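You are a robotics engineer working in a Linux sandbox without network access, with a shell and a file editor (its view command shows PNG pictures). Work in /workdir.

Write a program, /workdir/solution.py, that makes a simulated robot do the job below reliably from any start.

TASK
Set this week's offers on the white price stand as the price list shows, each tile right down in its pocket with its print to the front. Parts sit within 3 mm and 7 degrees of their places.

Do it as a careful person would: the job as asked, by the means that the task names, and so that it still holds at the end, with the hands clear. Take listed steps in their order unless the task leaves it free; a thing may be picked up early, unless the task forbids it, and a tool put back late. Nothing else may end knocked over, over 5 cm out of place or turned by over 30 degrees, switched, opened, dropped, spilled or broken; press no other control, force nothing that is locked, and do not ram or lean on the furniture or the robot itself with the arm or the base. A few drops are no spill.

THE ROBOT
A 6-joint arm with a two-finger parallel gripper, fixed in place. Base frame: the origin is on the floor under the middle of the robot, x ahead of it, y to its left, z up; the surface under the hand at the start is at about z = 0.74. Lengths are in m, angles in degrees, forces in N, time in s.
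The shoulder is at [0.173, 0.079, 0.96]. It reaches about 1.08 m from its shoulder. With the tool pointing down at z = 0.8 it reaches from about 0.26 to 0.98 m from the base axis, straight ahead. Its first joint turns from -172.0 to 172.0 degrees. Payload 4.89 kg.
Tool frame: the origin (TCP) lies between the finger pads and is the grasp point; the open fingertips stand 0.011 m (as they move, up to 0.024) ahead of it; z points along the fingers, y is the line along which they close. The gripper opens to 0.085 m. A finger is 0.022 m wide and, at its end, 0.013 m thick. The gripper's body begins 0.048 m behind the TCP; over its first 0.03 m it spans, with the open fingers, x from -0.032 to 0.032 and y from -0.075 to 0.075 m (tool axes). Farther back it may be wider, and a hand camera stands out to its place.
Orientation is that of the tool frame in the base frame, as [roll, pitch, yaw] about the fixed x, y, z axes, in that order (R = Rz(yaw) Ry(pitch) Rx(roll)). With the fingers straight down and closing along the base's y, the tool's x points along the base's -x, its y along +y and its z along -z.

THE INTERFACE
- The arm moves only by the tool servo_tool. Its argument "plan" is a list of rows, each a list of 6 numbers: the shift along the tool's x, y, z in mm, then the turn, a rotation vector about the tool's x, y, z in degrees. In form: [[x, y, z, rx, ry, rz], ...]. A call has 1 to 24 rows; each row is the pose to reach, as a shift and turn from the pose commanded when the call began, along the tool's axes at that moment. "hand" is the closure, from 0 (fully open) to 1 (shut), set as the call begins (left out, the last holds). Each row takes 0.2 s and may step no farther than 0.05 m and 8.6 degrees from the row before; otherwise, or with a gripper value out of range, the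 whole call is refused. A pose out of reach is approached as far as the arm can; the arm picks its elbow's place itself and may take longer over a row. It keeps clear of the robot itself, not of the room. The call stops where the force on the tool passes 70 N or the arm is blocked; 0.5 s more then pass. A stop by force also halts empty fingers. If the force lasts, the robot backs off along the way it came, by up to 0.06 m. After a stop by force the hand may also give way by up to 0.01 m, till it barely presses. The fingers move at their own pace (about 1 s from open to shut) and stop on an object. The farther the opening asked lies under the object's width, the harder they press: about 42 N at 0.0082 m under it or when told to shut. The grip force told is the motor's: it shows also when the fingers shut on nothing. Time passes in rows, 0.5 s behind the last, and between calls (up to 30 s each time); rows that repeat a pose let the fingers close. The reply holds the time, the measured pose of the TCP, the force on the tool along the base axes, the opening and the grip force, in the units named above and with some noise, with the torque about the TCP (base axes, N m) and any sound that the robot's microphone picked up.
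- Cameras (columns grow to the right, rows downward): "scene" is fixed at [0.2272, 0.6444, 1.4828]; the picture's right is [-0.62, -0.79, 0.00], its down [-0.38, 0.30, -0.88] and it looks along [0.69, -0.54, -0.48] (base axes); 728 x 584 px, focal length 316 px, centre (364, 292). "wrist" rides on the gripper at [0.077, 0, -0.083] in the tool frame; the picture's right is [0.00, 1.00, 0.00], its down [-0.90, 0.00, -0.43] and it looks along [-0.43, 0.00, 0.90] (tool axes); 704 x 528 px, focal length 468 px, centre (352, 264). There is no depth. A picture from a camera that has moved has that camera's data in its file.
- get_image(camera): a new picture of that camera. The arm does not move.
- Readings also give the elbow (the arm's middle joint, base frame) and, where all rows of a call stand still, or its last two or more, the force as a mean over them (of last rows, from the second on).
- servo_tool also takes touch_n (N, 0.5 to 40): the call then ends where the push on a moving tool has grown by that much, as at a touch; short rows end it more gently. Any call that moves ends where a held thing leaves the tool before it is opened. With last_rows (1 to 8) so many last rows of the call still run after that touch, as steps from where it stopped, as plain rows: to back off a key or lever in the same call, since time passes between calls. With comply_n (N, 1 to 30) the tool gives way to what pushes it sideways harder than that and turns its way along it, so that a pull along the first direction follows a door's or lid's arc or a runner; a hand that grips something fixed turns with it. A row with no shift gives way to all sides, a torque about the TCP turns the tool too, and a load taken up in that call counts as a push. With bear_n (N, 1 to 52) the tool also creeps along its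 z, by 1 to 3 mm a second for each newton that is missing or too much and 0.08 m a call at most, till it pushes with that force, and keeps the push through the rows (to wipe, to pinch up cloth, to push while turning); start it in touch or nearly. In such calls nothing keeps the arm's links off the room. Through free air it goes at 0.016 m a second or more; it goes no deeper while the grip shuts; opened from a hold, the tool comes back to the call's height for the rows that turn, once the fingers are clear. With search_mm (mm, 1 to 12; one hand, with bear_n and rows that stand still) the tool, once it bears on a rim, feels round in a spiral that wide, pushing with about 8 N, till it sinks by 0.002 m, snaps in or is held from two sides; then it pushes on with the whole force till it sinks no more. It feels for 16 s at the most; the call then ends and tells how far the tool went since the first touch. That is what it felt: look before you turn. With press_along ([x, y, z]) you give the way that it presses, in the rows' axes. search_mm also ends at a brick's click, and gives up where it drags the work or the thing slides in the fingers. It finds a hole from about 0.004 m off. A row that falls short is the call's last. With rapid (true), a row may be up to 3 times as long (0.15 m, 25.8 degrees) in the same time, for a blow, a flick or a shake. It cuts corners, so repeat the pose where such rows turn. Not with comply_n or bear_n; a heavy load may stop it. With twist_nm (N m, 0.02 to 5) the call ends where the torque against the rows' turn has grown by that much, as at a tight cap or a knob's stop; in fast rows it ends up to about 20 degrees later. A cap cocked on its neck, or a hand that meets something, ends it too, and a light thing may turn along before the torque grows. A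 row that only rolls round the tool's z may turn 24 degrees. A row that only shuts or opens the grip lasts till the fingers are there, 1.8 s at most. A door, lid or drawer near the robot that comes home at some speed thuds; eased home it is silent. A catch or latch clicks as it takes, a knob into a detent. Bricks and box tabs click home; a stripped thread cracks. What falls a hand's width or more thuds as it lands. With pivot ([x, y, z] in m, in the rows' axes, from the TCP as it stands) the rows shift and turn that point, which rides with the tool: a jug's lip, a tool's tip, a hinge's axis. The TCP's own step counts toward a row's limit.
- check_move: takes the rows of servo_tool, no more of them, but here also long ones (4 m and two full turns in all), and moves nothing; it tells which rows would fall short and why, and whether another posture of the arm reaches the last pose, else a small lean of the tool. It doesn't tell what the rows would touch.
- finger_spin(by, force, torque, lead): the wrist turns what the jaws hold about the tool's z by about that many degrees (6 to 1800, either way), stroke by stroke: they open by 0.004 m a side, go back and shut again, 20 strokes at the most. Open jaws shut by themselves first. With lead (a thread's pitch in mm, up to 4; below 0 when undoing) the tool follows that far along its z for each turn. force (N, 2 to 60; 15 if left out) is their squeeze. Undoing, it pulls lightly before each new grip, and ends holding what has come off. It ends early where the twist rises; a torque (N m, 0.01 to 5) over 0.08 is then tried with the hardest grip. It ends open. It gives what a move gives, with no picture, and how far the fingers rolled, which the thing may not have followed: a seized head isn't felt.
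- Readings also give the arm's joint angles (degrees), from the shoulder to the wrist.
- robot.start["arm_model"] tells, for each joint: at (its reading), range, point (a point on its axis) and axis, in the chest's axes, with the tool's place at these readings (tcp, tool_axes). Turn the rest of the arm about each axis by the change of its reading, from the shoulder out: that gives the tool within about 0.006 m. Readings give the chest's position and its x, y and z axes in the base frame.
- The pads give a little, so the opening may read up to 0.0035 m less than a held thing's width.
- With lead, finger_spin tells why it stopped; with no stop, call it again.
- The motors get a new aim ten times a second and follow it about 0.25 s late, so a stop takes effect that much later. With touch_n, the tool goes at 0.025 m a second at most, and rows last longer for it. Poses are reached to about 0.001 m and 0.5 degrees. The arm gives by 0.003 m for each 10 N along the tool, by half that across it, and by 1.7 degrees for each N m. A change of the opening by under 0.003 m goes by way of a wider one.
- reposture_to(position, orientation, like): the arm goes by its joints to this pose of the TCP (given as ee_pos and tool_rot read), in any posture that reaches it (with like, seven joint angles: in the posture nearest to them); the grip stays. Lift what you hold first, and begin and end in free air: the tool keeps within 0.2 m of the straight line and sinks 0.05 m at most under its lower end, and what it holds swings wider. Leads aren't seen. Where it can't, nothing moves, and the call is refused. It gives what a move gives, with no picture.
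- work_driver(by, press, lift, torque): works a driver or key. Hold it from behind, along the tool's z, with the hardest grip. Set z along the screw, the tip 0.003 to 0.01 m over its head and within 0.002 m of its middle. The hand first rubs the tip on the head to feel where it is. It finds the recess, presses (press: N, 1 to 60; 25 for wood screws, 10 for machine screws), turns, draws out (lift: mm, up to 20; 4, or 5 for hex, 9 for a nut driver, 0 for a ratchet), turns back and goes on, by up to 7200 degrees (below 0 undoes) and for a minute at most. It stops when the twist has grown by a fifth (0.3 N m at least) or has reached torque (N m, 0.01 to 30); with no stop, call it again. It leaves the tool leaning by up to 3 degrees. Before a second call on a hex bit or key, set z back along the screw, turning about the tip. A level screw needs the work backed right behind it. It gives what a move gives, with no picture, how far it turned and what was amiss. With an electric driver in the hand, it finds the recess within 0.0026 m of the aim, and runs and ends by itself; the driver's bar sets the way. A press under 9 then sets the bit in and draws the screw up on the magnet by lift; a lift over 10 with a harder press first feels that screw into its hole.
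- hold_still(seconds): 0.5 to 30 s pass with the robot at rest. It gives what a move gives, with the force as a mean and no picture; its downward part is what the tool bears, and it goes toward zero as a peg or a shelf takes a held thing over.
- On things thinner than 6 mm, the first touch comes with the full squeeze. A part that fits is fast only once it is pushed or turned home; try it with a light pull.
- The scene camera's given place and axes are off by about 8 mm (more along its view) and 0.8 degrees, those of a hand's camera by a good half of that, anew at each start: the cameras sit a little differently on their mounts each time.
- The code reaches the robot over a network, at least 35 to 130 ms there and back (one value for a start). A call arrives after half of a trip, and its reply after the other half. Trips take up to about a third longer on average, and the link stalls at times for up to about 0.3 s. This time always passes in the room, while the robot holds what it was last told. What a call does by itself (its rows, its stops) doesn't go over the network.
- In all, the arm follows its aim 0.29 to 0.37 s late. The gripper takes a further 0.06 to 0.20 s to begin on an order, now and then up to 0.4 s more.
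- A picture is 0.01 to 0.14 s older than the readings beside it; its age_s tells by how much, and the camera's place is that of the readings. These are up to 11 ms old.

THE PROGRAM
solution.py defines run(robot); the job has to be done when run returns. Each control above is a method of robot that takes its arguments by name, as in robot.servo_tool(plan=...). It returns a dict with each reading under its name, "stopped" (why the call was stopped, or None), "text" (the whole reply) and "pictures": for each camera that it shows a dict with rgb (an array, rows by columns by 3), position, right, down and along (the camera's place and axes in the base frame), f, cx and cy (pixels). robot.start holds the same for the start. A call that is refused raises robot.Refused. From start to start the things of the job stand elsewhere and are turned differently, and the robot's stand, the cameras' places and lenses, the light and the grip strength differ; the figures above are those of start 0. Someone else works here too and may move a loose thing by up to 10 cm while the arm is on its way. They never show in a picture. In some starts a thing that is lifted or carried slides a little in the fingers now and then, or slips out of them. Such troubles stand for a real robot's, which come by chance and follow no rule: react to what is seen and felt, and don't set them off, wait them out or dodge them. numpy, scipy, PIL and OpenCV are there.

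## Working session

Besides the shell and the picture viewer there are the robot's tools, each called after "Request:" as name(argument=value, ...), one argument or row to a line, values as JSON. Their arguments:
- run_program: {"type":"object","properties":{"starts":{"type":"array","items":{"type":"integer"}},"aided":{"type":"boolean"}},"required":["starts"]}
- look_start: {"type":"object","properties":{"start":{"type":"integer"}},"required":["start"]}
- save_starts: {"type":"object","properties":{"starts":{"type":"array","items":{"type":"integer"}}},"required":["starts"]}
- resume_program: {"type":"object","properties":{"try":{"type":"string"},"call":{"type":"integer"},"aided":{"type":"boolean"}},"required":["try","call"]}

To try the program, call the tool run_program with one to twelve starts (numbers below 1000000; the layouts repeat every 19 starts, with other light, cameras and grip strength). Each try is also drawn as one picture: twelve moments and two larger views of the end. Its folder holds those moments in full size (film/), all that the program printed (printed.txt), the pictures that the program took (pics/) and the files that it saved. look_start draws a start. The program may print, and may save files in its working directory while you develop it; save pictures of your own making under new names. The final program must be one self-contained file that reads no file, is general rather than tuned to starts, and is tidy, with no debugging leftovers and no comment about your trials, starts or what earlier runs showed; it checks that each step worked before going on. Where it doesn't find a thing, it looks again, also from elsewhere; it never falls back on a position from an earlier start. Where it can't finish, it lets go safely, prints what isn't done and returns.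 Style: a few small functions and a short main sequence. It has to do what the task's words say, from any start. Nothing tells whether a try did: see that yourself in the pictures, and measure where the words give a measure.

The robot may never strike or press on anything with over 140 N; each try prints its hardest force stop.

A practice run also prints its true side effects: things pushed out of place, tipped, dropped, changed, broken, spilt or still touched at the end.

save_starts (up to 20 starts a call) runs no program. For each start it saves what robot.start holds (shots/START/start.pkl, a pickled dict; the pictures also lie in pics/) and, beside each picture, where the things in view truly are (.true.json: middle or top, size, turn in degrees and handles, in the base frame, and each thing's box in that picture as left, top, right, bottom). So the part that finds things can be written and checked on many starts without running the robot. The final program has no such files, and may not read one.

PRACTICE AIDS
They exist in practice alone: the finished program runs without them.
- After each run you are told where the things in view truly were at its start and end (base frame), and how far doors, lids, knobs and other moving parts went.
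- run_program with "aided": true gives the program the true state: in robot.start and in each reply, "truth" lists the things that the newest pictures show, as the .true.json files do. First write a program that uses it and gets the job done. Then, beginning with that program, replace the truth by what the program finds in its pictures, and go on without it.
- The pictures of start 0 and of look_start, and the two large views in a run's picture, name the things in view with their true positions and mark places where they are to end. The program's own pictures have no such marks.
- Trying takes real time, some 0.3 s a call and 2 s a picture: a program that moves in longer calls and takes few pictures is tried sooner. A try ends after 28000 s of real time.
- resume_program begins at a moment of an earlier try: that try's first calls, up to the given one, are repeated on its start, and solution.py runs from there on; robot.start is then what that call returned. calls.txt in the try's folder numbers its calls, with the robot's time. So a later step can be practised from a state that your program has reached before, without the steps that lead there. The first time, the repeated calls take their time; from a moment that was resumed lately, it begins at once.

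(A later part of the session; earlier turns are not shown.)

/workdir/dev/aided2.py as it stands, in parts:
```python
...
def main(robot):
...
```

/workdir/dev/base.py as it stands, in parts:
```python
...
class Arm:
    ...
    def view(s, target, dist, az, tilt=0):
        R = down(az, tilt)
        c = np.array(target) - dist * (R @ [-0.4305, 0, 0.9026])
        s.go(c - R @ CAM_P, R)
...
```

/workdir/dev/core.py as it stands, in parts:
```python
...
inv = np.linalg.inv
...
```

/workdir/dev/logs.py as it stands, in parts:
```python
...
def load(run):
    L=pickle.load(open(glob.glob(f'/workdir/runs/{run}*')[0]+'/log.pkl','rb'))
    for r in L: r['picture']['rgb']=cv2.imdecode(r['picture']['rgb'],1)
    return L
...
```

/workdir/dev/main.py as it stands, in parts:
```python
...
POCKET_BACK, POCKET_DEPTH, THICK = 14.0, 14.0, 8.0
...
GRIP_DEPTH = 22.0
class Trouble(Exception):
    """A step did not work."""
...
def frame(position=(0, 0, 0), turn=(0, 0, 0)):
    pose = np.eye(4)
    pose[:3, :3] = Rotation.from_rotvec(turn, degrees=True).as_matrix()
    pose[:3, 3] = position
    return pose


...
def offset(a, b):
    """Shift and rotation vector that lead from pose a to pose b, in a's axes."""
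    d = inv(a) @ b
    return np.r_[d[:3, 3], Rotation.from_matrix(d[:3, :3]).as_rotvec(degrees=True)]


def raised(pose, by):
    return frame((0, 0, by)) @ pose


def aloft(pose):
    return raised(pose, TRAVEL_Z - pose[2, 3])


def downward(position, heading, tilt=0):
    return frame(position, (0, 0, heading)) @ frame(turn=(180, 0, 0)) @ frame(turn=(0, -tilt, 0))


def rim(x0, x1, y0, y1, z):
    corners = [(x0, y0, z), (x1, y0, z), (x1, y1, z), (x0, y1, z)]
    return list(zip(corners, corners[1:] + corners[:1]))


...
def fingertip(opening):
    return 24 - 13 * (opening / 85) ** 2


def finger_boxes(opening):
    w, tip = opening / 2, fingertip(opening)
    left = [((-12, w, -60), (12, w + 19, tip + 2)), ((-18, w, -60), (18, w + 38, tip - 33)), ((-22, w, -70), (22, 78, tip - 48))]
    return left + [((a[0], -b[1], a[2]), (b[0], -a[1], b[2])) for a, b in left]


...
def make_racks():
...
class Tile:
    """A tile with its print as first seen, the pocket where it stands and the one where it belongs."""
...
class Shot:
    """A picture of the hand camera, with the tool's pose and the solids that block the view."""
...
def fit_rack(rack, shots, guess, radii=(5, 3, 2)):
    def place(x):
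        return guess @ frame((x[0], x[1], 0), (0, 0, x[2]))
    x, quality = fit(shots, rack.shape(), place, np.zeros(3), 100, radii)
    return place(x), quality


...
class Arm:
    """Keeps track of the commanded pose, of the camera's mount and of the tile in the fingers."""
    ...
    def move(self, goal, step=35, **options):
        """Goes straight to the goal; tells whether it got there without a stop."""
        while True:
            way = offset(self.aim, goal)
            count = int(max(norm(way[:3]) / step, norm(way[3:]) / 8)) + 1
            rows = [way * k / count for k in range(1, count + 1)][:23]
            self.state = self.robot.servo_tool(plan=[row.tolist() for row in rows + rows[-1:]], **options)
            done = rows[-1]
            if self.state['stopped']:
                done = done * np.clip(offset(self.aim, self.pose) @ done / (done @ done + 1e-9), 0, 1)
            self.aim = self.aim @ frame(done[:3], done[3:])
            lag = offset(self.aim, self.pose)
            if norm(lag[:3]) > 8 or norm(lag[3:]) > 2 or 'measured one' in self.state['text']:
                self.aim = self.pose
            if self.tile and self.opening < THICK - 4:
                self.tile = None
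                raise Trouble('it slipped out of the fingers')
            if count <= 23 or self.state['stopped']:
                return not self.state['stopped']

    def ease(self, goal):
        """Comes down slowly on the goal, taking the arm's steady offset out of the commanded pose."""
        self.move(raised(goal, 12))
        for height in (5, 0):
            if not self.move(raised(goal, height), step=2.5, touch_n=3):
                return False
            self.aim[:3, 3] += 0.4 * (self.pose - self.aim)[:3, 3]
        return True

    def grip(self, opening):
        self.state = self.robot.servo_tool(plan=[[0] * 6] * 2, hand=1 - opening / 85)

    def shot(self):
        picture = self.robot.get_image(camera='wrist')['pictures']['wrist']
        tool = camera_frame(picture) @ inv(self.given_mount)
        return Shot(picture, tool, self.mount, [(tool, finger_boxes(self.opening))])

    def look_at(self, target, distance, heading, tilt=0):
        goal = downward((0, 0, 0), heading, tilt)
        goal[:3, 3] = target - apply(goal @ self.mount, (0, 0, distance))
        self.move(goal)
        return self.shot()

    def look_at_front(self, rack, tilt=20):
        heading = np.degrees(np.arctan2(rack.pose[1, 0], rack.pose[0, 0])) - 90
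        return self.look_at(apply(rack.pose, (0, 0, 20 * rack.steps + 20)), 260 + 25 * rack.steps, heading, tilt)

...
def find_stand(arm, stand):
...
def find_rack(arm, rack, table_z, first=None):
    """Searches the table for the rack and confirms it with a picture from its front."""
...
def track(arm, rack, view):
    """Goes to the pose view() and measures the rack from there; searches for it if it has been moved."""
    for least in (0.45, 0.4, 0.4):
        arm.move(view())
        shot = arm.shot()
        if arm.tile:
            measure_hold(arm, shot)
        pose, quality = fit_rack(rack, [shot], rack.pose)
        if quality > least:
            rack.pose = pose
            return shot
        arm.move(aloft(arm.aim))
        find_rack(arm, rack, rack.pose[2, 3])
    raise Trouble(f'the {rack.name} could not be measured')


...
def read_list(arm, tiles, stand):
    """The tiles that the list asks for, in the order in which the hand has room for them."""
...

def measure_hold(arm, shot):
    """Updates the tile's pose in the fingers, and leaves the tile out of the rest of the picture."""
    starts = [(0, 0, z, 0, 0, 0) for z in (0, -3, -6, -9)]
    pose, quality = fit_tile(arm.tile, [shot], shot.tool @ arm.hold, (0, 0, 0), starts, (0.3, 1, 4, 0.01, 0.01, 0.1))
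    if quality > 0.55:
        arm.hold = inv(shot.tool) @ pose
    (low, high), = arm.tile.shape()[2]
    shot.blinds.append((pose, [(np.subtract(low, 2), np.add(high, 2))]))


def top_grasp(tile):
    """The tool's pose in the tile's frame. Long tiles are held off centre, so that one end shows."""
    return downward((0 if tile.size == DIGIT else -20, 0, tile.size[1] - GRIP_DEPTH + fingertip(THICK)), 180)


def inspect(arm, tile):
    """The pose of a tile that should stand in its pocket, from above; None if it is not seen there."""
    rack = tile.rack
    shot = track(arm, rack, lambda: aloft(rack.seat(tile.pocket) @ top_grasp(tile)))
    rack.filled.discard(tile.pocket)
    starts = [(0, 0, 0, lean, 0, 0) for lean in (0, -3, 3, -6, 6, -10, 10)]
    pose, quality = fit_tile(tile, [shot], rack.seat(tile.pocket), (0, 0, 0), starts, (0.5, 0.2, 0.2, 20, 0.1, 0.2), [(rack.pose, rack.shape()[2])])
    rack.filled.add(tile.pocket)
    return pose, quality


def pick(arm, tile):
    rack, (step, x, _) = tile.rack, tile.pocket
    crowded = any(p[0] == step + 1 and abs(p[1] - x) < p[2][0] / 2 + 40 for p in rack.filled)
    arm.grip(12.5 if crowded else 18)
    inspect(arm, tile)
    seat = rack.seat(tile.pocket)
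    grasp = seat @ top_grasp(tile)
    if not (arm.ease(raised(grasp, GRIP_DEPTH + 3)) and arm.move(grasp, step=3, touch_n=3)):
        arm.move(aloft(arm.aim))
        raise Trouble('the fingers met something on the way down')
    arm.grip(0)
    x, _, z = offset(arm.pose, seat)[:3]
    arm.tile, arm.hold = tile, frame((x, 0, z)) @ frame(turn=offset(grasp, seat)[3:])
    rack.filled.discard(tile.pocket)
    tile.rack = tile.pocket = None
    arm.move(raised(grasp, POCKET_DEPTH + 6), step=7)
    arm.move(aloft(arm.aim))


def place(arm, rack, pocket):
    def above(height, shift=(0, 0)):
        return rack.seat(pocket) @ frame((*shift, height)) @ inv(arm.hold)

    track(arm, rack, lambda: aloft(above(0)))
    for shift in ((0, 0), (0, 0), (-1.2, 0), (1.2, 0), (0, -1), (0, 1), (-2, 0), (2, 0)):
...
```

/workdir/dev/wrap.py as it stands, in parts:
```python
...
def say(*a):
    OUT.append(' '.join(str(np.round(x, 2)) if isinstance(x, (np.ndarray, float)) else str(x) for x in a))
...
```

```bash
cd /workdir; cat dev/wrap.py dev/logs.py dev/exp2.py dev/mont.py
```

```text
import pickle, time, traceback
OUT, LOG = [], []
def say(*a):
    OUT.append(' '.join(str(np.round(x, 2)) if isinstance(x, (np.ndarray, float)) else str(x) for x in a))
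class Spy:
    def __init__(self, robot): self.r, self.start, self.Refused, self.n = robot, robot.start, robot.Refused, 0
    def __getattr__(self, k):
        def call(**kw):
            self.n += 1
            r = getattr(self.r, k)(**kw)
            if k == 'get_image': self.last = r
            elif r.get('stopped'): say('  stop', self.n, r['stopped'][:50], np.array(r['force']))
            return r
        return call
_shot = Arm.shot
def shot(self):
    s = _shot(self); r = self.robot.last; p = dict(r['pictures']['wrist'])
    LOG.append(dict(picture=p, tool=s.tool, mount=s.mount, opening=self.opening, truth={t['name']: t for t in r.get('truth', [])}, hold=self.hold if self.tile else None, call=self.robot.n,
                    racks=[(k.pose, set(k.filled)) for k in RACKS]))
    return s
Arm.shot = shot
RACKS = []
_make = make_racks
def make_racks():
    RACKS[:] = _make(); return RACKS
def traced(name, show):
    f = globals()[name]
    def g(*a, **k):
        r = f(*a, **k)
        t = show(a, r)
        if t is not None: say(' ', name, len(LOG) - 1, *t)
        return r
    globals()[name] = g
traced('fit_rack', lambda a, r: (a[0].name[:5], offset(a[2], r[0])[[0, 1, 5]], float(r[1])) if a[1][0].tool[2, 3] < 1125 else None)
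traced('fit_tile', lambda a, r: (offset(a[2], r[0]), float(r[1])))
traced('calibrate', lambda a, r: (r, offset(a[0].given_mount, a[0].mount)))
traced('search_rack', lambda a, r: (a[0].name, r[:3, 3]))
traced('pick', lambda a, r: (a[1],))
def report(arm, tile, trouble):
    print('TROUBLE', tile, trouble, arm.robot.n, np.round(arm.pose[:3, 3])); say('TROUBLE', tile, trouble, arm.robot.n)
    arm.move(aloft(arm.aim)); arm.shot()
_run = run
def run(robot):
    np.set_printoptions(suppress=True, linewidth=200)
    try: _run(Spy(robot))
    finally:
        open('out.txt', 'w').write('\n'.join(OUT))
        for r in LOG: r['picture']['rgb'] = cv2.imencode('.png', r['picture']['rgb'])[1]
        pickle.dump(LOG, open('log.pkl', 'wb'))
import pickle,glob,sys
sys.path.insert(0,'/workdir/dev')
from main import *
from mont import mont
np.set_printoptions(precision=2,suppress=True,linewidth=180)
def load(run):
    L=pickle.load(open(glob.glob(f'/workdir/runs/{run}*')[0]+'/log.pkl','rb'))
    for r in L: r['picture']['rgb']=cv2.imdecode(r['picture']['rgb'],1)
    return L
def shot(r): return Shot(r['picture'],r['tool'],r['mount'],[(r['tool'],finger_boxes(r['opening']))])
def racks(r):
    R=make_racks()
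    for k,(p,f) in zip(R,r['racks']): k.pose,k.filled=p,f
    return R
if __name__=='__main__':
    L=load(sys.argv[1]);I=[int(a) for a in sys.argv[2].split(',')]
    mont([L[i]['picture']['rgb'] for i in I],'/workdir/pics/a.png',int(sys.argv[3]),int(sys.argv[4]),I,1.15)

def feel_in(arm, seat):
    def at(x, y, z):
        return seat @ frame((x, y, z)) @ inv(arm.hold)
    trace = []
    for x, y in ((0, 0), (-1, 0), (0, 0), (1, 0), (-1, 0.8), (-1, -0.8), (0.6, 0.8), (0.6, -0.8), (-2, 0), (2, 0)):
        z = POCKET_DEPTH + 3
        arm.ease(at(x, y, z))
        for _ in range(5):
            if arm.move(at(x, y, 8), step=0.7, touch_n=3):
                say('FEEL', trace); return True
            if not trace: say('TEXT', arm.state['text'].split('stopped')[-1])
            before, (x, y, z) = z, offset(seat, arm.pose @ arm.hold)[:3]
            trace.append([round(float(a), 1) for a in (x, y, z)])
            if z > min(before - 0.3, 13.6):
                break
            arm.move(at(x, y, z + 0.5))
        trace.append('|')
    say('FEEL FAILED', trace)
    return False

def place(arm, rack, pocket):
    def above(height, shift=(0, 0)):
        return rack.seat(pocket) @ frame((*shift, height)) @ inv(arm.hold)
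    h0 = arm.hold
    track(arm, rack, lambda: aloft(above(0))); s1 = rack.seat(pocket); h1 = arm.hold; arm.hold = h0 @ frame((0, 0, offset(h0, h1)[2]))
    track(arm, rack, lambda: above(62)); s2 = rack.seat(pocket); h2 = arm.hold
    if feel_in(arm, s2):
        arm.move(above(3), step=1.5, touch_n=6); mid = arm.aim.copy(); P = []
        for d in ((2.5, 0, 0), (-2.5, 0, 0), (0, 3, 0), (0, -3, 0)):
            arm.move(s2 @ frame(d) @ inv(s2) @ mid, step=0.3, touch_n=2.5); P.append(arm.pose); arm.move(mid)
        def centre(s, h):
            e = np.array([offset(s, p @ h)[:3] for p in P]); return np.r_[e[:2, 0].mean(), e[2:, 1].mean()]
        e = np.array([offset(s2, p @ h2)[:3] for p in P])
        say('CENTRE', pocket[2][0], *centre(s1, h0), *centre(s2, h0), *centre(s1, h1), *centre(s2, h2), e[0, 0] - e[1, 0], e[2, 1] - e[3, 1], offset(h0, h1)[2], offset(h0, h2)[2])
    arm.move(above(-3), step=1, touch_n=6); say('FLOOR', offset(s2, arm.pose @ h0)[2], offset(s2, arm.pose @ h2)[2])
    tile, arm.tile = arm.tile, None
    arm.grip(13); rack.filled.add(pocket)
    arm.move(raised(arm.aim, GRIP_DEPTH + 4), step=5)
    arm.move(aloft(arm.aim))
import pickle,sys,numpy as np,cv2
def mont(ims,out,cols=4,w=500,labels=None,gain=1.3):
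    h=int(w*ims[0].shape[0]/ims[0].shape[1]);rows=-(-len(ims)//cols);M=np.zeros((rows*h,cols*w,3),'u1')
    for i,im in enumerate(ims):
        t=cv2.resize(np.clip(im*gain,0,255).astype('u1'),(w,h),interpolation=cv2.INTER_AREA if w<im.shape[1] else cv2.INTER_CUBIC)
        if labels: cv2.putText(t,str(labels[i]),(4,14),0,.5,(255,255,0))
        M[i//cols*h:i//cols*h+h,i%cols*w:i%cols*w+w]=t
    cv2.imwrite(out,M[...,::-1])
if __name__=='__main__':
    L=pickle.load(open(sys.argv[1]+'/log.pkl','rb'));I=[int(a) for a in sys.argv[2].split(',')]
    mont([L[i]['picture']['rgb'] for i in I],'pics/a.png',int(sys.argv[3]),int(sys.argv[4]),[f"{i} {L[i]['tag']}" for i in I])
```

View /workdir/start0/pics/000_scene.png

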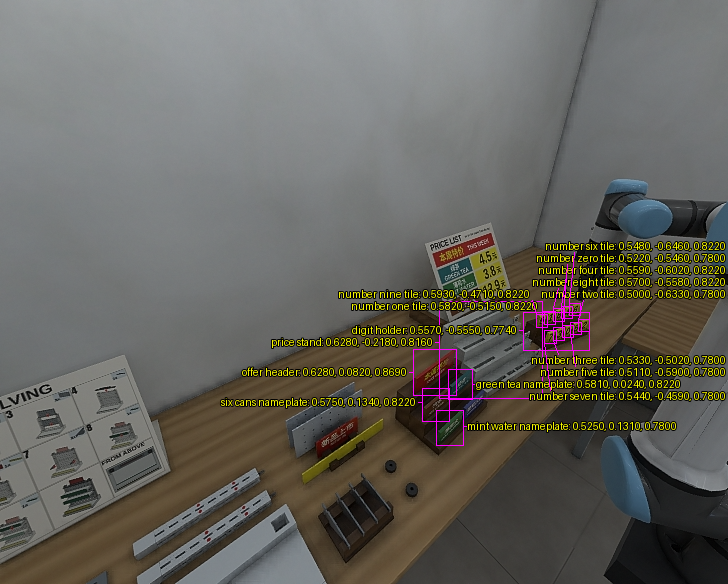

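```bash
cd /workdir; ls runs/016_start18 runs/016_start18/film; cat runs/016_start18/printed.txt | head -30; sed -n 1,80p runs/016_start18/out.txt; ls shots | head -30; cat shots/0/pics/*scene*.true.json 2>/dev/null | head -c 1500
```

```text
runs/016_start18:
calls.txt
film
film.png
log.pkl
out.txt
pics
printed.txt
solution.py

runs/016_start18/film:
00_0s.png
01_37s.png
02_66s.png
03_99s.png
04_128s.png
05_164s.png
06_205s.png
07_256s.png
08_316s.png
09_414s.png
10_513s.png
11_628s.png
  search_rack 2 stand [ 563.57 -172.44  740.  ]
  calibrate 7 True [ 6.81 -0.71 -2.04 -0.1  -0.09  0.08]
  search_rack 7 digit holder [ 653.31 -505.66  739.59]
  fit_rack 8 digit [-0.27 -0.53  0.02] 0.96
  search_rack 8 name holder [543.96 147.1  739.59]
  fit_rack 9 name  [-0.16  0.05  0.04] 0.98
  fit_rack 11 digit [ 0.27  0.41 -0.01] 0.92
  fit_tile 11 [0.04 0.03 0.02 0.01 0.   0.01] 0.96
  pick 11 the digit for step 1, -8 mm from the middle
  fit_tile 12 [-0.14  0.39  0.22  0.    0.    0.01] 0.73
  fit_rack 12 stand [-0.21  0.13  0.05] 0.9
  fit_tile 13 [ 0.26  0.46 -1.13 -0.    0.    0.01] 0.71
  fit_rack 13 stand [ 0.16 -0.06 -0.01] 0.65
FEEL []
  stop 45 stopped in row 6: the force on the tool changed by [ 0.6  1.  -0.1]
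  stop 47 stopped in row 6: the force on the tool changed by [ 0.2 -0.1  0.5]
  stop 49 stopped in row 10: the force on the tool changed b [-0.5 -1.1 -0.2]
  stop 51 stopped in row 5: the force on the tool changed by [ 0.6 -0.1  0. ]
CENTRE 34.0 0.4 0.2 0.25 0.25 0.26 0.58 0.52 0.72 0.79 0.88 0.22 -0.91
  stop 53 stopped in row 7: the force on the tool changed by [ 0.6 -0.4  1. ]
FLOOR 0.1 -0.82
  fit_rack 14 digit [-0.15 -0.05  0.04] 0.9
  fit_tile 14 [ 0.01  0.01  0.02  0.1  -0.   -0.  ] 1.0
  pick 14 the digit for step 1, +34 mm from the middle
  fit_tile 15 [-0.53  0.45 -0.76  0.   -0.    0.01] 0.79
  fit_rack 15 stand [ 0.11 -0.03  0.03] 0.9
  fit_tile 16 [-0.54  0.57 -0.04 -0.   -0.    0.  ] 0.85
  fit_rack 16 stand [-0.33  0.04  0.08] 0.69
FEEL []
  stop 76 stopped in row 7: the force on the tool changed by [-0.6  0.8 -0.7]
  stop 78 stopped in row 6: the force on the tool changed by [ 0.2 -1.7  0.8]
  stop 80 stopped in row 10: the force on the tool changed b [-0.7 -1.2 -0.9]
  stop 82 stopped in row 6: the force on the tool changed by [ 0.4 -0.1 -0.4]
CENTRE 34.0 0.28 0.47 0.49 0.38 -0.25 0.92 -0.04 0.95 0.63 0.64 -0.76 -0.8
  stop 84 stopped in row 7: the force on the tool changed by [0.  0.4 1.8]
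FLOOR 1.6 0.8
  fit_rack 17 digit [ 0.6  -0.12 -0.03] 0.94
  fit_tile 17 [-0.35  0.04  0.01 -0.07 -0.02  0.02] 1.0
  pick 17 the digit for step 1, +90 mm from the middle
  fit_tile 18 [-0.24  0.3  -6.31  0.   -0.   -0.01] 0.62
  fit_rack 18 stand [ 0.12 -0.09 -0.08] 0.87
  fit_tile 19 [-0.05  0.46 -2.07  0.   -0.   -0.01] 0.46
  fit_rack 19 stand [-0.08 -0.11 -0.06] 0.73
FEEL []
  stop 107 stopped in row 10: the force on the tool changed b [-0.7  0.4 -0.7]
  stop 109 stopped in row 5: the force on the tool changed by [ 0.  -0.2  0. ]
  stop 111 stopped in row 6: the force on the tool changed by [-0.8 -1.5 -0.9]
  stop 113 stopped in row 7: the force on the tool changed by [ 0.8 -1.3  0.2]
CENTRE 34.0 0.75 0.32 0.92 0.52 0.55 0.66 0.96 0.56 1.05 0.86 -6.31 -6.31
FLOOR 3.3 -3.01
  fit_rack 20 digit [-0.46 -0.07  0.  ] 0.94
  fit_tile 20 [ 0.    0.01  0.02  0.09 -0.   -0.01] 1.0
  pick 20 the digit for step 2, +34 mm from the middle
  fit_tile 21 [-0.25  0.51  0.53  0.   -0.    0.01] 0.71
  fit_rack 21 stand [0.43 0.09 0.04] 0.87
  fit_tile 22 [-0.32  0.51 -4.28  0.    0.   -0.  ] 0.87
  fit_rack 22 stand [-0.48  0.07  0.1 ] 0.72
FEEL []
  stop 138 stopped in row 7: the force on the tool changed by [-1.4  0.6 -1.1]
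  stop 140 stopped in row 4: the force on the tool changed by [-0.4 -0.1 -0.6]
  stop 142 stopped in row 8: the force on the tool changed by [-1.   1.4  0.8]
  stop 144 stopped in row 6: the force on the tool changed by [ 0.9  0.9 -0.4]
CENTRE 34.0 0.4 0.59 0.82 0.46 0.16 1.1 0.52 1.0 0.18 1.31 0.53 -3.75
  stop 146 stopped in row 7: the force on the tool changed by [0.2 0.2 0.9]
FLOOR 4.5 0.76
  fit_rack 23 digit [-0.19  0.16  0.02] 0.94
  fit_tile 23 [ 0.01  0.04  0.03  0.08 -0.01  0.04] 0.99
  pick 23 the digit for step 2, +90 mm from the middle
  fit_tile 24 [ 0.1   0.35  0.38  0.    0.   -0.  ] 0.75
  fit_rack 24 stand [-0.02 -0.33 -0.12] 0.86
  fit_tile 25 [ 0.1   0.53  0.01 -0.    0.    0.  ] 0.77
  fit_rack 25 stand [ 0.13  0.26 -0.08] 0.65
FEEL []
  stop 169 stopped in row 7: the force on the tool changed by [0.1 0.9 0.2]
  stop 171 stopped in row 7: the force on the tool changed by [ 0.6 -1.7 -0.2]
  stop 173 stopped in row 6: the force on the tool changed by [-0.8  0.4 -0.6]
  stop 175 stopped in row 4: the force on the tool changed by [ 1.6 -0.1  1.1]
CENTRE 34.0 0.22 0.64 0.14 0.5 0.32 1.0 0.24 1.03 0.67 0.76 0.38 0.39
  stop 177 stopped in row 8: the force on the tool changed by [0.8 0.4 0.6]
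FLOOR 0.0 0.4
0
1
10
11
12
13
14
15
16
17
18
2
3
4
5
6
7
8
9
{"time_s": 0.0, "things": [{"name": "price stand", "centre": [0.628, -0.218, 0.816], "size": [0.287, 0.2, 0.152], "yaw": -95.0, "tilt": 0, "foot_top_z": [0.74, 0.892], "box": [439, 301, 542, 398]}, {"name": "six cans nameplate", "centre": [0.575, 0.134, 0.822], "size": [0.096, 0.008, 0.056], "yaw": -87.0, "tilt": 0, "foot_top_z": [0.794, 0.85], "box": [422, 388, 449, 421]}, {"name": "number one tile", "centre": [0.582, -0.515, 0.822], "size": [0.034, 0.008, 0.056], "yaw": -104.0, "tilt": 0, "foot_top_z": [0.794, 0.85], "box": [544, 311, 555, 324]}, {"name": "number two tile", "centre": [0.5, -0.633, 0.78], "size": [0.034, 0.008, 0.056], "yaw": -104.0, "tilt": 0, "foot_top_z": [0.752, 0.808], "box": [578, 319, 589, 331]}, {"name": "number nine tile", "centre": [0.593, -0.471, 0.822], "size": [0.034, 0.008, 0.056], "yaw": -104.0, "tilt": 0, "foot_top_z": [0.794, 0.85], "box": [536, 314, 547, 327]}, {"name": "mint water nameplate", "centre": [0.525, 0.131, 0.78], "size": [0.096, 0.008, 0.056], "yaw": -87.0, "tilt": 0, "foot_top_z": [0.752, 0.808], "box": [436, 410, 463, 445]}, {"name": "number three tile", "centre": [0.533, -0.502, 0.78], "size": [0.034, 0.008, 0.056], "yaw": -104.0, "tilt": 0, "foot_top_z": [0.752, 0.808], "box": [553, 327, 564, 340]}, {"name": "number eight tile", "centre": [0.57, -0.558, 0.822], "size": [0.034, 0.008, 0.056], "yaw": -104.0, "tilt": 0, "foot_top_z": [0.794, 0.85], "box": [553, 308, 564, 321]}, {"name": "green tea nameplate", "centre": [0.581, 
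```

View /workdir/runs/016_start18/film.png

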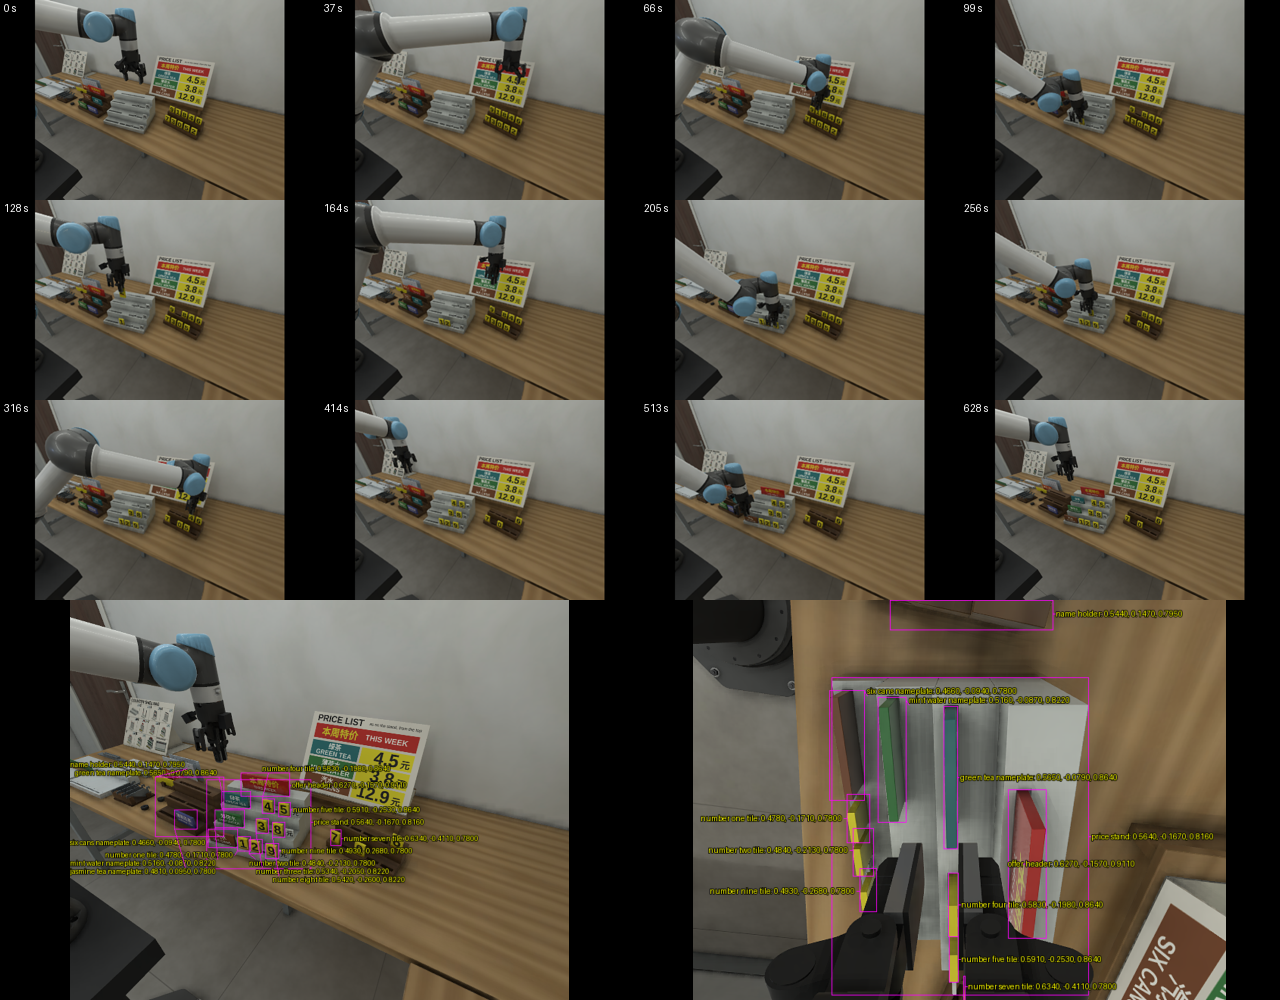

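```bash
cd /workdir; python3 dev/logs.py 016_start18 0,1,2,3,8,9,10,11,12,13,38,41 4 480; tail -30 runs/016_start18/out.txt; grep -n "servo\|reposture" runs/016_start18/calls.txt | head -20
```

```text
  fit_rack 39 stand [ 0.06 -0.74 -0.19] 0.86
  fit_tile 40 [-0.26  0.43 -0.07  0.    0.   -0.03] 0.92
  fit_rack 40 stand [-0.1   0.07 -0.02] 0.83
FEEL []
  stop 330 stopped in row 10: the force on the tool changed b [-0.1  0.5 -0.6]
  stop 332 stopped in row 6: the force on the tool changed by [-1.  -0.2 -0.5]
  stop 334 stopped in row 7: the force on the tool changed by [-0.8  0.2 -1.3]
  stop 336 stopped in row 3: the force on the tool changed by [ 1.4 -0.7 -0.1]
CENTRE 96.0 0.1 0.75 0.22 0.64 -0.19 1.18 -0.04 1.07 0.79 0.91 0.55 0.48
  stop 338 stopped in row 4: the force on the tool changed by [-0.9  0.2 -0.1]
FLOOR 0.11 0.59
  fit_rack 41 name  [-0.19  0.03 -0.04] 0.94
  fit_tile 41 [-0.05 -0.04  0.04  0.03 -0.01 -0.06] 0.95
  pick 41 the nameplate for step 3, -86 mm from the middle
  fit_tile 42 [-0.37  0.46  1.39  0.    0.   -0.02] 0.91
  fit_rack 42 stand [ 0.24 -0.17 -0.05] 0.87
  fit_tile 43 [-0.34  0.45 -0.02  0.    0.   -0.02] 0.93
  fit_rack 43 stand [-0.3  -0.17 -0.02] 0.78
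  stop 359 stopped in row 9: the force on the tool changed by [ 1.7 -1.2 -1.5]
TEXT  in row 9: the force on the tool changed by as much as was asked; the commanded pose now lies on the row's line, as far along as the tool got
  stop 361 stopped in row 5: the force on the tool changed by [ 0.4  0.6 -0.4]
  stop 365 stopped in row 8: the force on the tool changed by [ 0.8 -1.4  0.1]
FEEL [[-0.5, 0.7, 13.0], [-0.6, 0.7, 13.2], '|', [-0.9, 0.7, 13.6], '|']
  stop 371 stopped in row 7: the force on the tool changed by [ 0.3  0.7 -0.5]
  stop 373 stopped in row 6: the force on the tool changed by [ 0.4 -0.8 -0.3]
  stop 375 stopped in row 11: the force on the tool changed b [-1.   0.4  0. ]
  stop 377 stopped in row 4: the force on the tool changed by [ 1.1 -0.1 -1. ]
CENTRE 96.0 0.08 0.74 0.38 0.88 -0.29 1.19 0.04 1.33 0.85 0.4 1.39 1.37
  stop 379 stopped in row 6: the force on the tool changed by [ 1.  -0.7  0.4]
FLOOR -0.27 1.111:1 1.5 s servo_tool
2:2 4.1 s servo_tool
4:4 7.0 s servo_tool
6:6 10.0 s servo_tool
8:8 16.3 s servo_tool
10:10 18.6 s servo_tool
12:12 21.5 s servo_tool
14:14 23.9 s servo_tool
16:16 26.4 s servo_tool
18:18 37.1 s servo_tool
19:19 38.9 s servo_tool
21:21 48.2 s servo_tool
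22:22 50.1 s servo_tool
24:24 54.8 s servo_tool
26:26 57.0 s servo_tool
27:27 60.5 s servo_tool
29:29 63.1 s servo_tool
30:30 64.6 s servo_tool
31:31 66.0 s servo_tool
32:32 68.7 s servo_tool
```

View /workdir/pics/a.png

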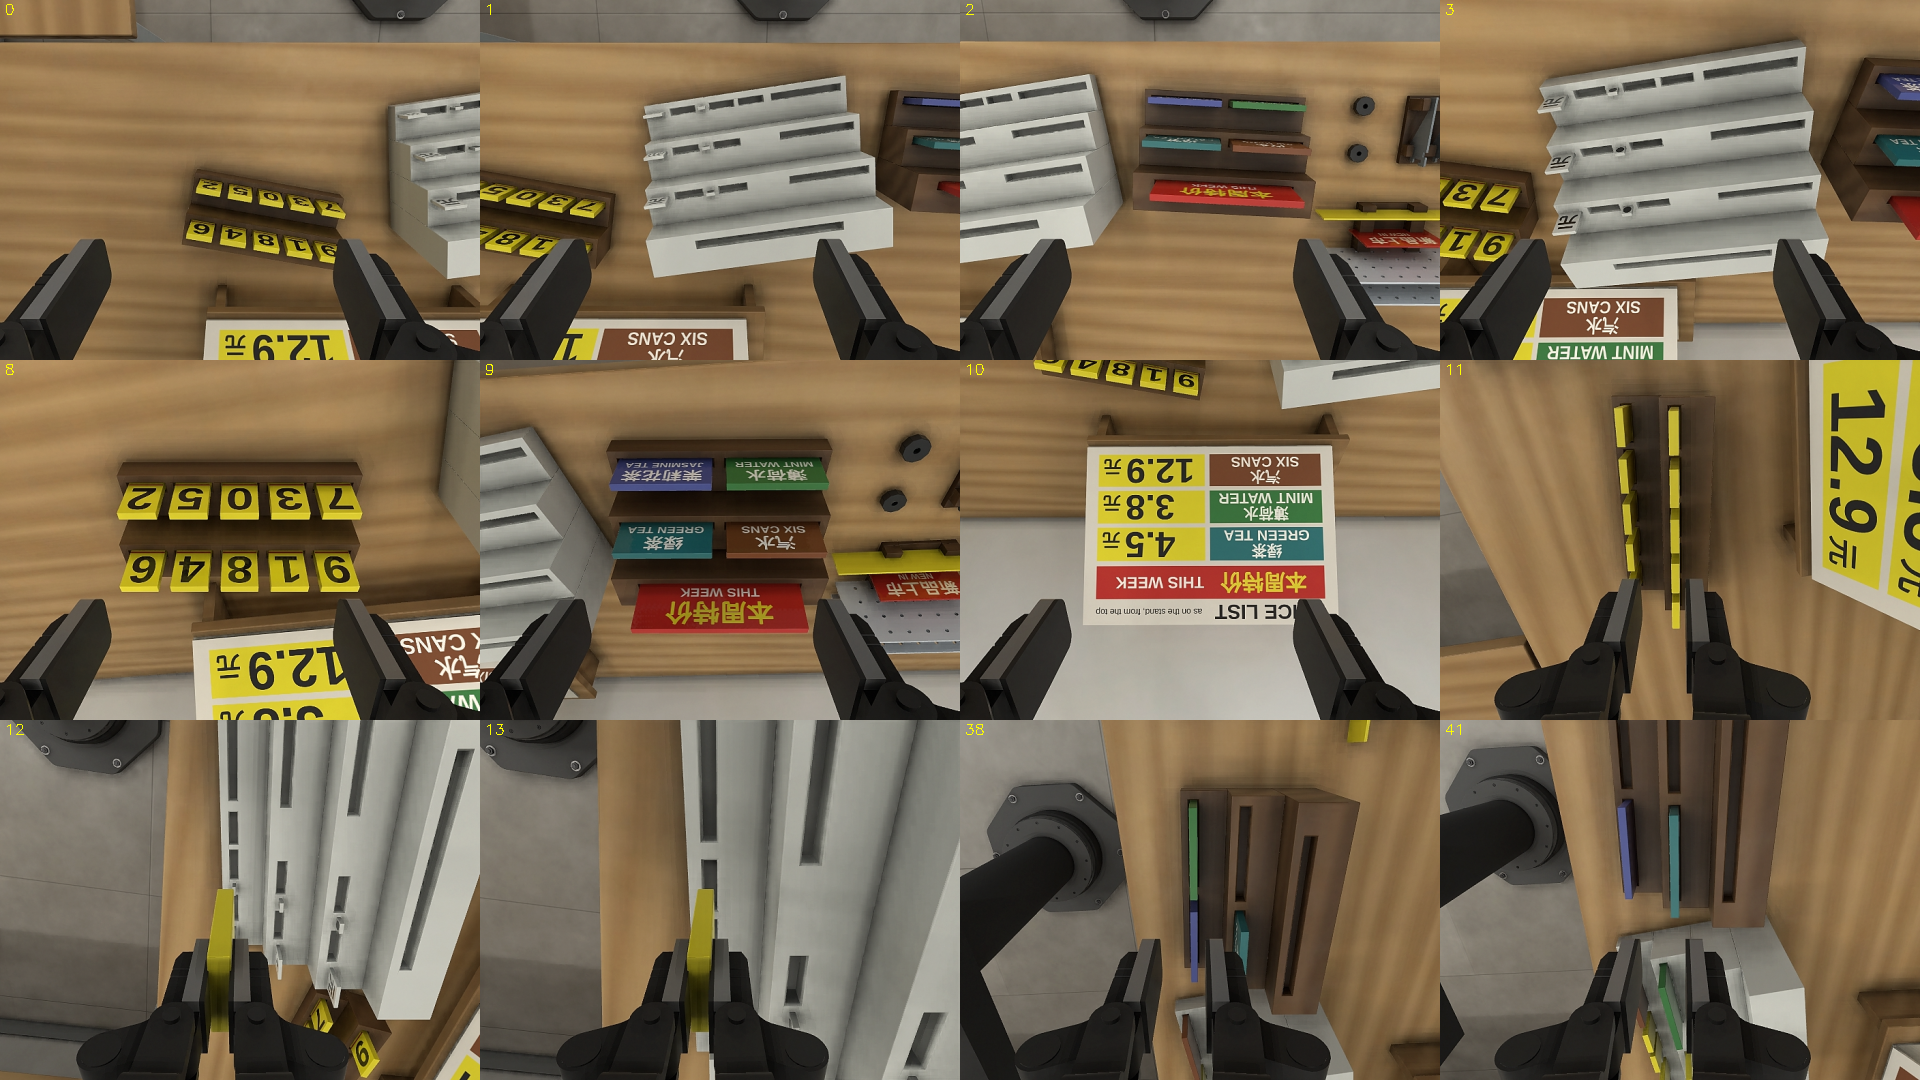

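```bash
cd /workdir; cp dev/main.py dev/main_v1.py; python3 - <<'E'
import pickle,numpy as np
np.set_printoptions(precision=3,suppress=True)
s=pickle.load(open('shots/0/start.pkl','rb'))
print(s['arm_model'])
E
cat summ.py | head -40; grep -h "fit_rack" runs/014*/out.txt | awk '{print $3, $NF}' | sort | awk '{a[$1]=a[$1]" "$2} END{for(k in a) print k, substr(a[k],1,260)}'
```

```text
{'at': [-55.2, 2.78, 0.0, 100.54, 103.33, 90.0, -55.2], 'range': [[-170.0, 170.0], [-95.0, 112.0], [0.0, 0.0], [2.0, 164.0], [-66.0, 273.0], [-170.0, 170.0], [-175.0, 175.0]], 'point': [[0.06, 0.0, 0.0], [0.1733, 0.0788, 0.0], [0.1733, 0.0788, 0.0], [0.0775, -0.0129, 0.4245], [0.2952, -0.3262, 0.3342], [0.3995, -0.2537, 0.3342], [0.4566, -0.3358, 0.2342]], 'axis': [[0.0, 0.0, 1.0], [0.8212, 0.5707, 0.0], [0.0, 0.0, 0.0], [0.8212, 0.5707, 0.0], [-0.8212, -0.5707, 0.0], [-0.5707, 0.8212, -0.0001], [0.0001, 0.0, -1.0]], 'slides': [False, False, False, False, False, False, False], 'tcp': [0.4566, -0.3358, 0.0921], 'tool_axes': [[-1.0, 0.0, -0.0001], [0.0, 1.0, 0.0], [0.0001, 0.0, -1.0]]}
import json,pickle
for s in range(19):
    t=json.load(open(f'shots/{s}/pics/000_scene.true.json'))['things']
    t2=json.load(open(f'shots/{s}/pics/000_wrist.true.json'))['things']
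    d={x['name']:x for x in t+t2}
    st=pickle.load(open(f'shots/{s}/start.pkl','rb'))
    print('---',s,st['ee_pos'],st['tool_rot'],st['pictures']['scene']['position'],st['pictures']['scene']['f'],st['pictures']['wrist']['f'],st['pictures']['wrist']['rgb'].shape)
    for n in sorted(d):
        x=d[n]
        if 'number' in n and s>2: continue
        print('   ',n,x['centre'],x['size'],x['yaw'])
print({k:v for k,v in st.items() if k!='pictures'})
stand  0.0 0.0 0.07 0.09 0.09 0.1 0.1 0.11 0.11 0.12 0.14 0.15 0.17 0.17 0.17 0.17 0.18 0.19 0.19 0.2 0.21 0.21 0.21 0.22 0.23 0.23 0.23 0.25 0.28 0.29 0.31 0.32 0.44 0.49 0.53 0.58 0.6 0.6 0.6 0.61 0.62 0.62 0.62 0.62 0.63 0.64 0.64 0.64 0.64 0.64 0.64 0.65 0.65 0.
name  0.84 0.84 0.85 0.86 0.87 0.88 0.88 0.88 0.88 0.9 0.9 0.9 0.9 0.91 0.91 0.92 0.92 0.92 0.92 0.92 0.93 0.94 0.94 0.94 0.94 0.94 0.94 0.94 0.94 0.94 0.94 0.94 0.95 0.95 0.95 0.95 0.95 0.95 0.95 0.95 0.96 0.96 0.96 0.96 0.96 0.96 0.96 0.96 0.96 0.97 0.97 0.97 0.9
digit  0.81 0.82 0.82 0.82 0.83 0.83 0.84 0.85 0.86 0.86 0.86 0.86 0.87 0.87 0.87 0.87 0.88 0.88 0.88 0.88 0.88 0.89 0.89 0.89 0.89 0.89 0.89 0.89 0.89 0.89 0.89 0.9 0.9 0.9 0.9 0.9 0.9 0.9 0.9 0.91 0.91 0.91 0.91 0.91 0.91 0.91 0.91 0.91 0.91 0.91 0.91 0.91 0.91 0.
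```

```bash
cd /workdir; python3 - <<'E'
s=open('dev/main.py').read()

s=s.replace('''def rim(x0, x1, y0, y1, z):''','''def wrist_angle(pose):
    """Roughly the angle of the arm's last joint when the tool is at this pose."""
    return (np.degrees(np.arctan2(pose[1, 3], pose[0, 3]) - np.arctan2(pose[0, 1], -pose[1, 1])) - 17) % 360 - 180


def rim(x0, x1, y0, y1, z):''')

s=s.replace('''            way = offset(self.aim, goal)
''','''            way = offset(self.aim, goal)
            if abs(wrist_angle(goal) - wrist_angle(self.aim) - way[5]) > 180:
                way[3:] *= 1 - 360 / norm(way[3:])
''')

s=s.replace('''        self.move(raised(goal, 12))
        for height in (5, 0):
            if not self.move(raised(goal, height), step=2.5, touch_n=3):
                return False
''','''        for height, step in ((6, 5), (0, 2.5)):
            if not self.move(raised(goal, height), step=step, touch_n=4):
                raise Trouble('something was in the way')
''').replace('''            self.aim[:3, 3] += 0.4 * (self.pose - self.aim)[:3, 3]
        return True
''','''            self.aim[:3, 3] += 0.4 * (self.pose - self.aim)[:3, 3]
''')

s=s.replace('''        return Shot(picture, tool, self.mount, [(tool, finger_boxes(self.opening))])
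''','''        blinds = [(tool, finger_boxes(self.opening))]
        if self.tile:
            width, height = self.tile.size
            blinds.append((tool @ self.hold, [((-width / 2 - 2, -6, -10), (width / 2 + 2, 6, height + 2))]))
        return Shot(picture, tool, self.mount, blinds)
''')

s=s.replace('''    for least in (0.45, 0.4, 0.4):
        arm.move(view())
        shot = arm.shot()
        if arm.tile:
            measure_hold(arm, shot)
        pose, quality = fit_rack(rack, [shot], rack.pose)
        if quality > least:
            rack.pose = pose
            return shot
        arm.move(aloft(arm.aim))
''','''    for least in (0.7, 0.5, 0.4):
        arm.move(view())
        pose, quality = fit_rack(rack, [arm.shot()], rack.pose)
        if quality > least:
            rack.pose = pose
            return
''')

i=s.index('def measure_hold')
s=s[:i]+'''def top_grasp(tile):
    """The tool's pose in the frame of an upright tile."""
    return downward((0, 0, tile.size[1] - GRIP_DEPTH + fingertip(THICK)), 180)


def pick(arm, tile):
    rack, (step, x, _) = tile.rack, tile.pocket
    crowded = any(p[0] == step + 1 and abs(p[1] - x) < p[2][0] / 2 + 40 for p in rack.filled)
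    arm.grip(12.5 if crowded else 18)
    track(arm, rack, lambda: aloft(rack.seat(tile.pocket) @ top_grasp(tile)))
    seat = rack.seat(tile.pocket)
    grasp = seat @ top_grasp(tile)
    arm.ease(raised(grasp, GRIP_DEPTH + 3))
    if not arm.move(grasp, step=3, touch_n=3):
        raise Trouble('the fingers met something on the way down')
    arm.grip(0)
    x, _, z = offset(arm.pose, seat)[:3]
    arm.tile, arm.hold = tile, frame((x, 0, z)) @ frame(turn=offset(grasp, seat)[3:])
    rack.filled.discard(tile.pocket)
    tile.rack = tile.pocket = None
    arm.move(raised(grasp, POCKET_DEPTH + 6), step=7)
    arm.move(aloft(arm.aim))


def feel_in(arm, seat):
    """Lowers the held tile to the floor of a pocket."""
    def at(x, y, z):
        return seat @ frame((x, y, z)) @ inv(arm.hold)

    def height():
        return offset(seat, arm.pose @ arm.hold)[2]

    for x, y, clear in ((0, 0, 18), (-0.9, 0, 3), (0, 0.8, 3), (0.9, 0, 3), (0, -0.8, 3)):
        # Resting on the pocket's front lip levels the tile and shows how far it has slid in the fingers.
        arm.ease(at(0, -5, POCKET_DEPTH + clear))
        if arm.move(at(0, -5, POCKET_DEPTH - 8), step=1.3, touch_n=12):
            raise Trouble('the pocket was not felt')
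        arm.hold = frame((0, 0, height() - POCKET_DEPTH)) @ arm.hold
        arm.move(at(0, -5, POCKET_DEPTH + 8))
        arm.ease(at(x, y, POCKET_DEPTH + 2.5))
        arm.move(at(x, y, -3), step=1.3, touch_n=9)
        if height() < 2:
            return
        arm.move(at(x, y, POCKET_DEPTH + 8), step=7)
    raise Trouble('it did not go into the pocket')


def place(arm, rack, pocket):
    track(arm, rack, lambda: aloft(rack.seat(pocket) @ inv(arm.hold)))
    feel_in(arm, rack.seat(pocket))
    tile, arm.tile = arm.tile, None
    arm.grip(13)
    tile.rack, tile.pocket = rack, pocket
    rack.filled.add(pocket)
    arm.move(raised(arm.aim, GRIP_DEPTH + 4), step=5)
    arm.move(aloft(arm.aim))


def set_tile(arm, tile, stand):
    for _ in range(4):
        try:
            if not arm.tile:
                if not tile.rack:
                    return
                pick(arm, tile)
            place(arm, stand, tile.goal)
            return
        except Trouble as trouble:
            report(arm, tile, trouble)
            arm.move(aloft(arm.aim))


def run(robot):
    arm = Arm(robot)
    stand, *holders = make_racks()
    arm.move(raised(arm.aim, 80))
    shots, tiles = find_stand(arm, stand), []
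    for rack in holders:
        shot = find_rack(arm, rack, stand.pose[2, 3], shots)
        tiles += [Tile(rack, pocket, shot) for pocket in rack.pockets]
    for tile in read_list(arm, tiles, stand):
        set_tile(arm, tile, stand)
    arm.grip(85)
    arm.look_at_front(stand)
'''
open('dev/main.py','w').write(s)

w=open('dev/wrap.py').read()
w=w.replace("""            elif r.get('stopped'): say('  stop', self.n, r['stopped'][:50], np.array(r['force']))
""","""            elif r.get('stopped') and 'as much as was asked' not in r['stopped']: say('  stop', self.n, r['stopped'][:90], np.array(r['force']))
""")
w=w.replace("""def report(arm, tile, trouble):""","""_move = Arm.move
FEEL = []
def move(self, goal, step=35, **o):
    r = _move(self, goal, step, **o)
    if FEEL and o.get('touch_n', 0) > 8:
        say('   ', 'LIP' if o['touch_n'] > 10 else 'PUSH', self.tile.size[0], r, offset(FEEL[0], self.pose @ self.hold), 'call', self.robot.n)
    return r
Arm.move = move
_feel = feel_in
def feel_in(arm, seat, *a):
    FEEL[:] = [seat]
    try: return _feel(arm, seat, *a)
    finally: FEEL[:] = []
def report(arm, tile, trouble):""")
w=w.replace("""    arm.move(aloft(arm.aim)); arm.shot()
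""","""    if not arm.tile and not tile.rack:
        p = arm.pose[:3, 3].copy(); arm.move(aloft(arm.aim)); arm.grip(85)
        for d in ((0, 0), (0, 0)):
            for v in ((380, 180, -20), (380, 110, 0), (380, 250, 0)): arm.look_at(np.r_[p[:2], 780], *v)
            break
        arm.move(raised(aloft(downward(p, 180)), 30))
""")
open('dev/wrap.py','w').write(w)
E
cat dev/main.py dev/wrap.py > solution.py; python3 -c "import solution"
```

```text
(no output)
```

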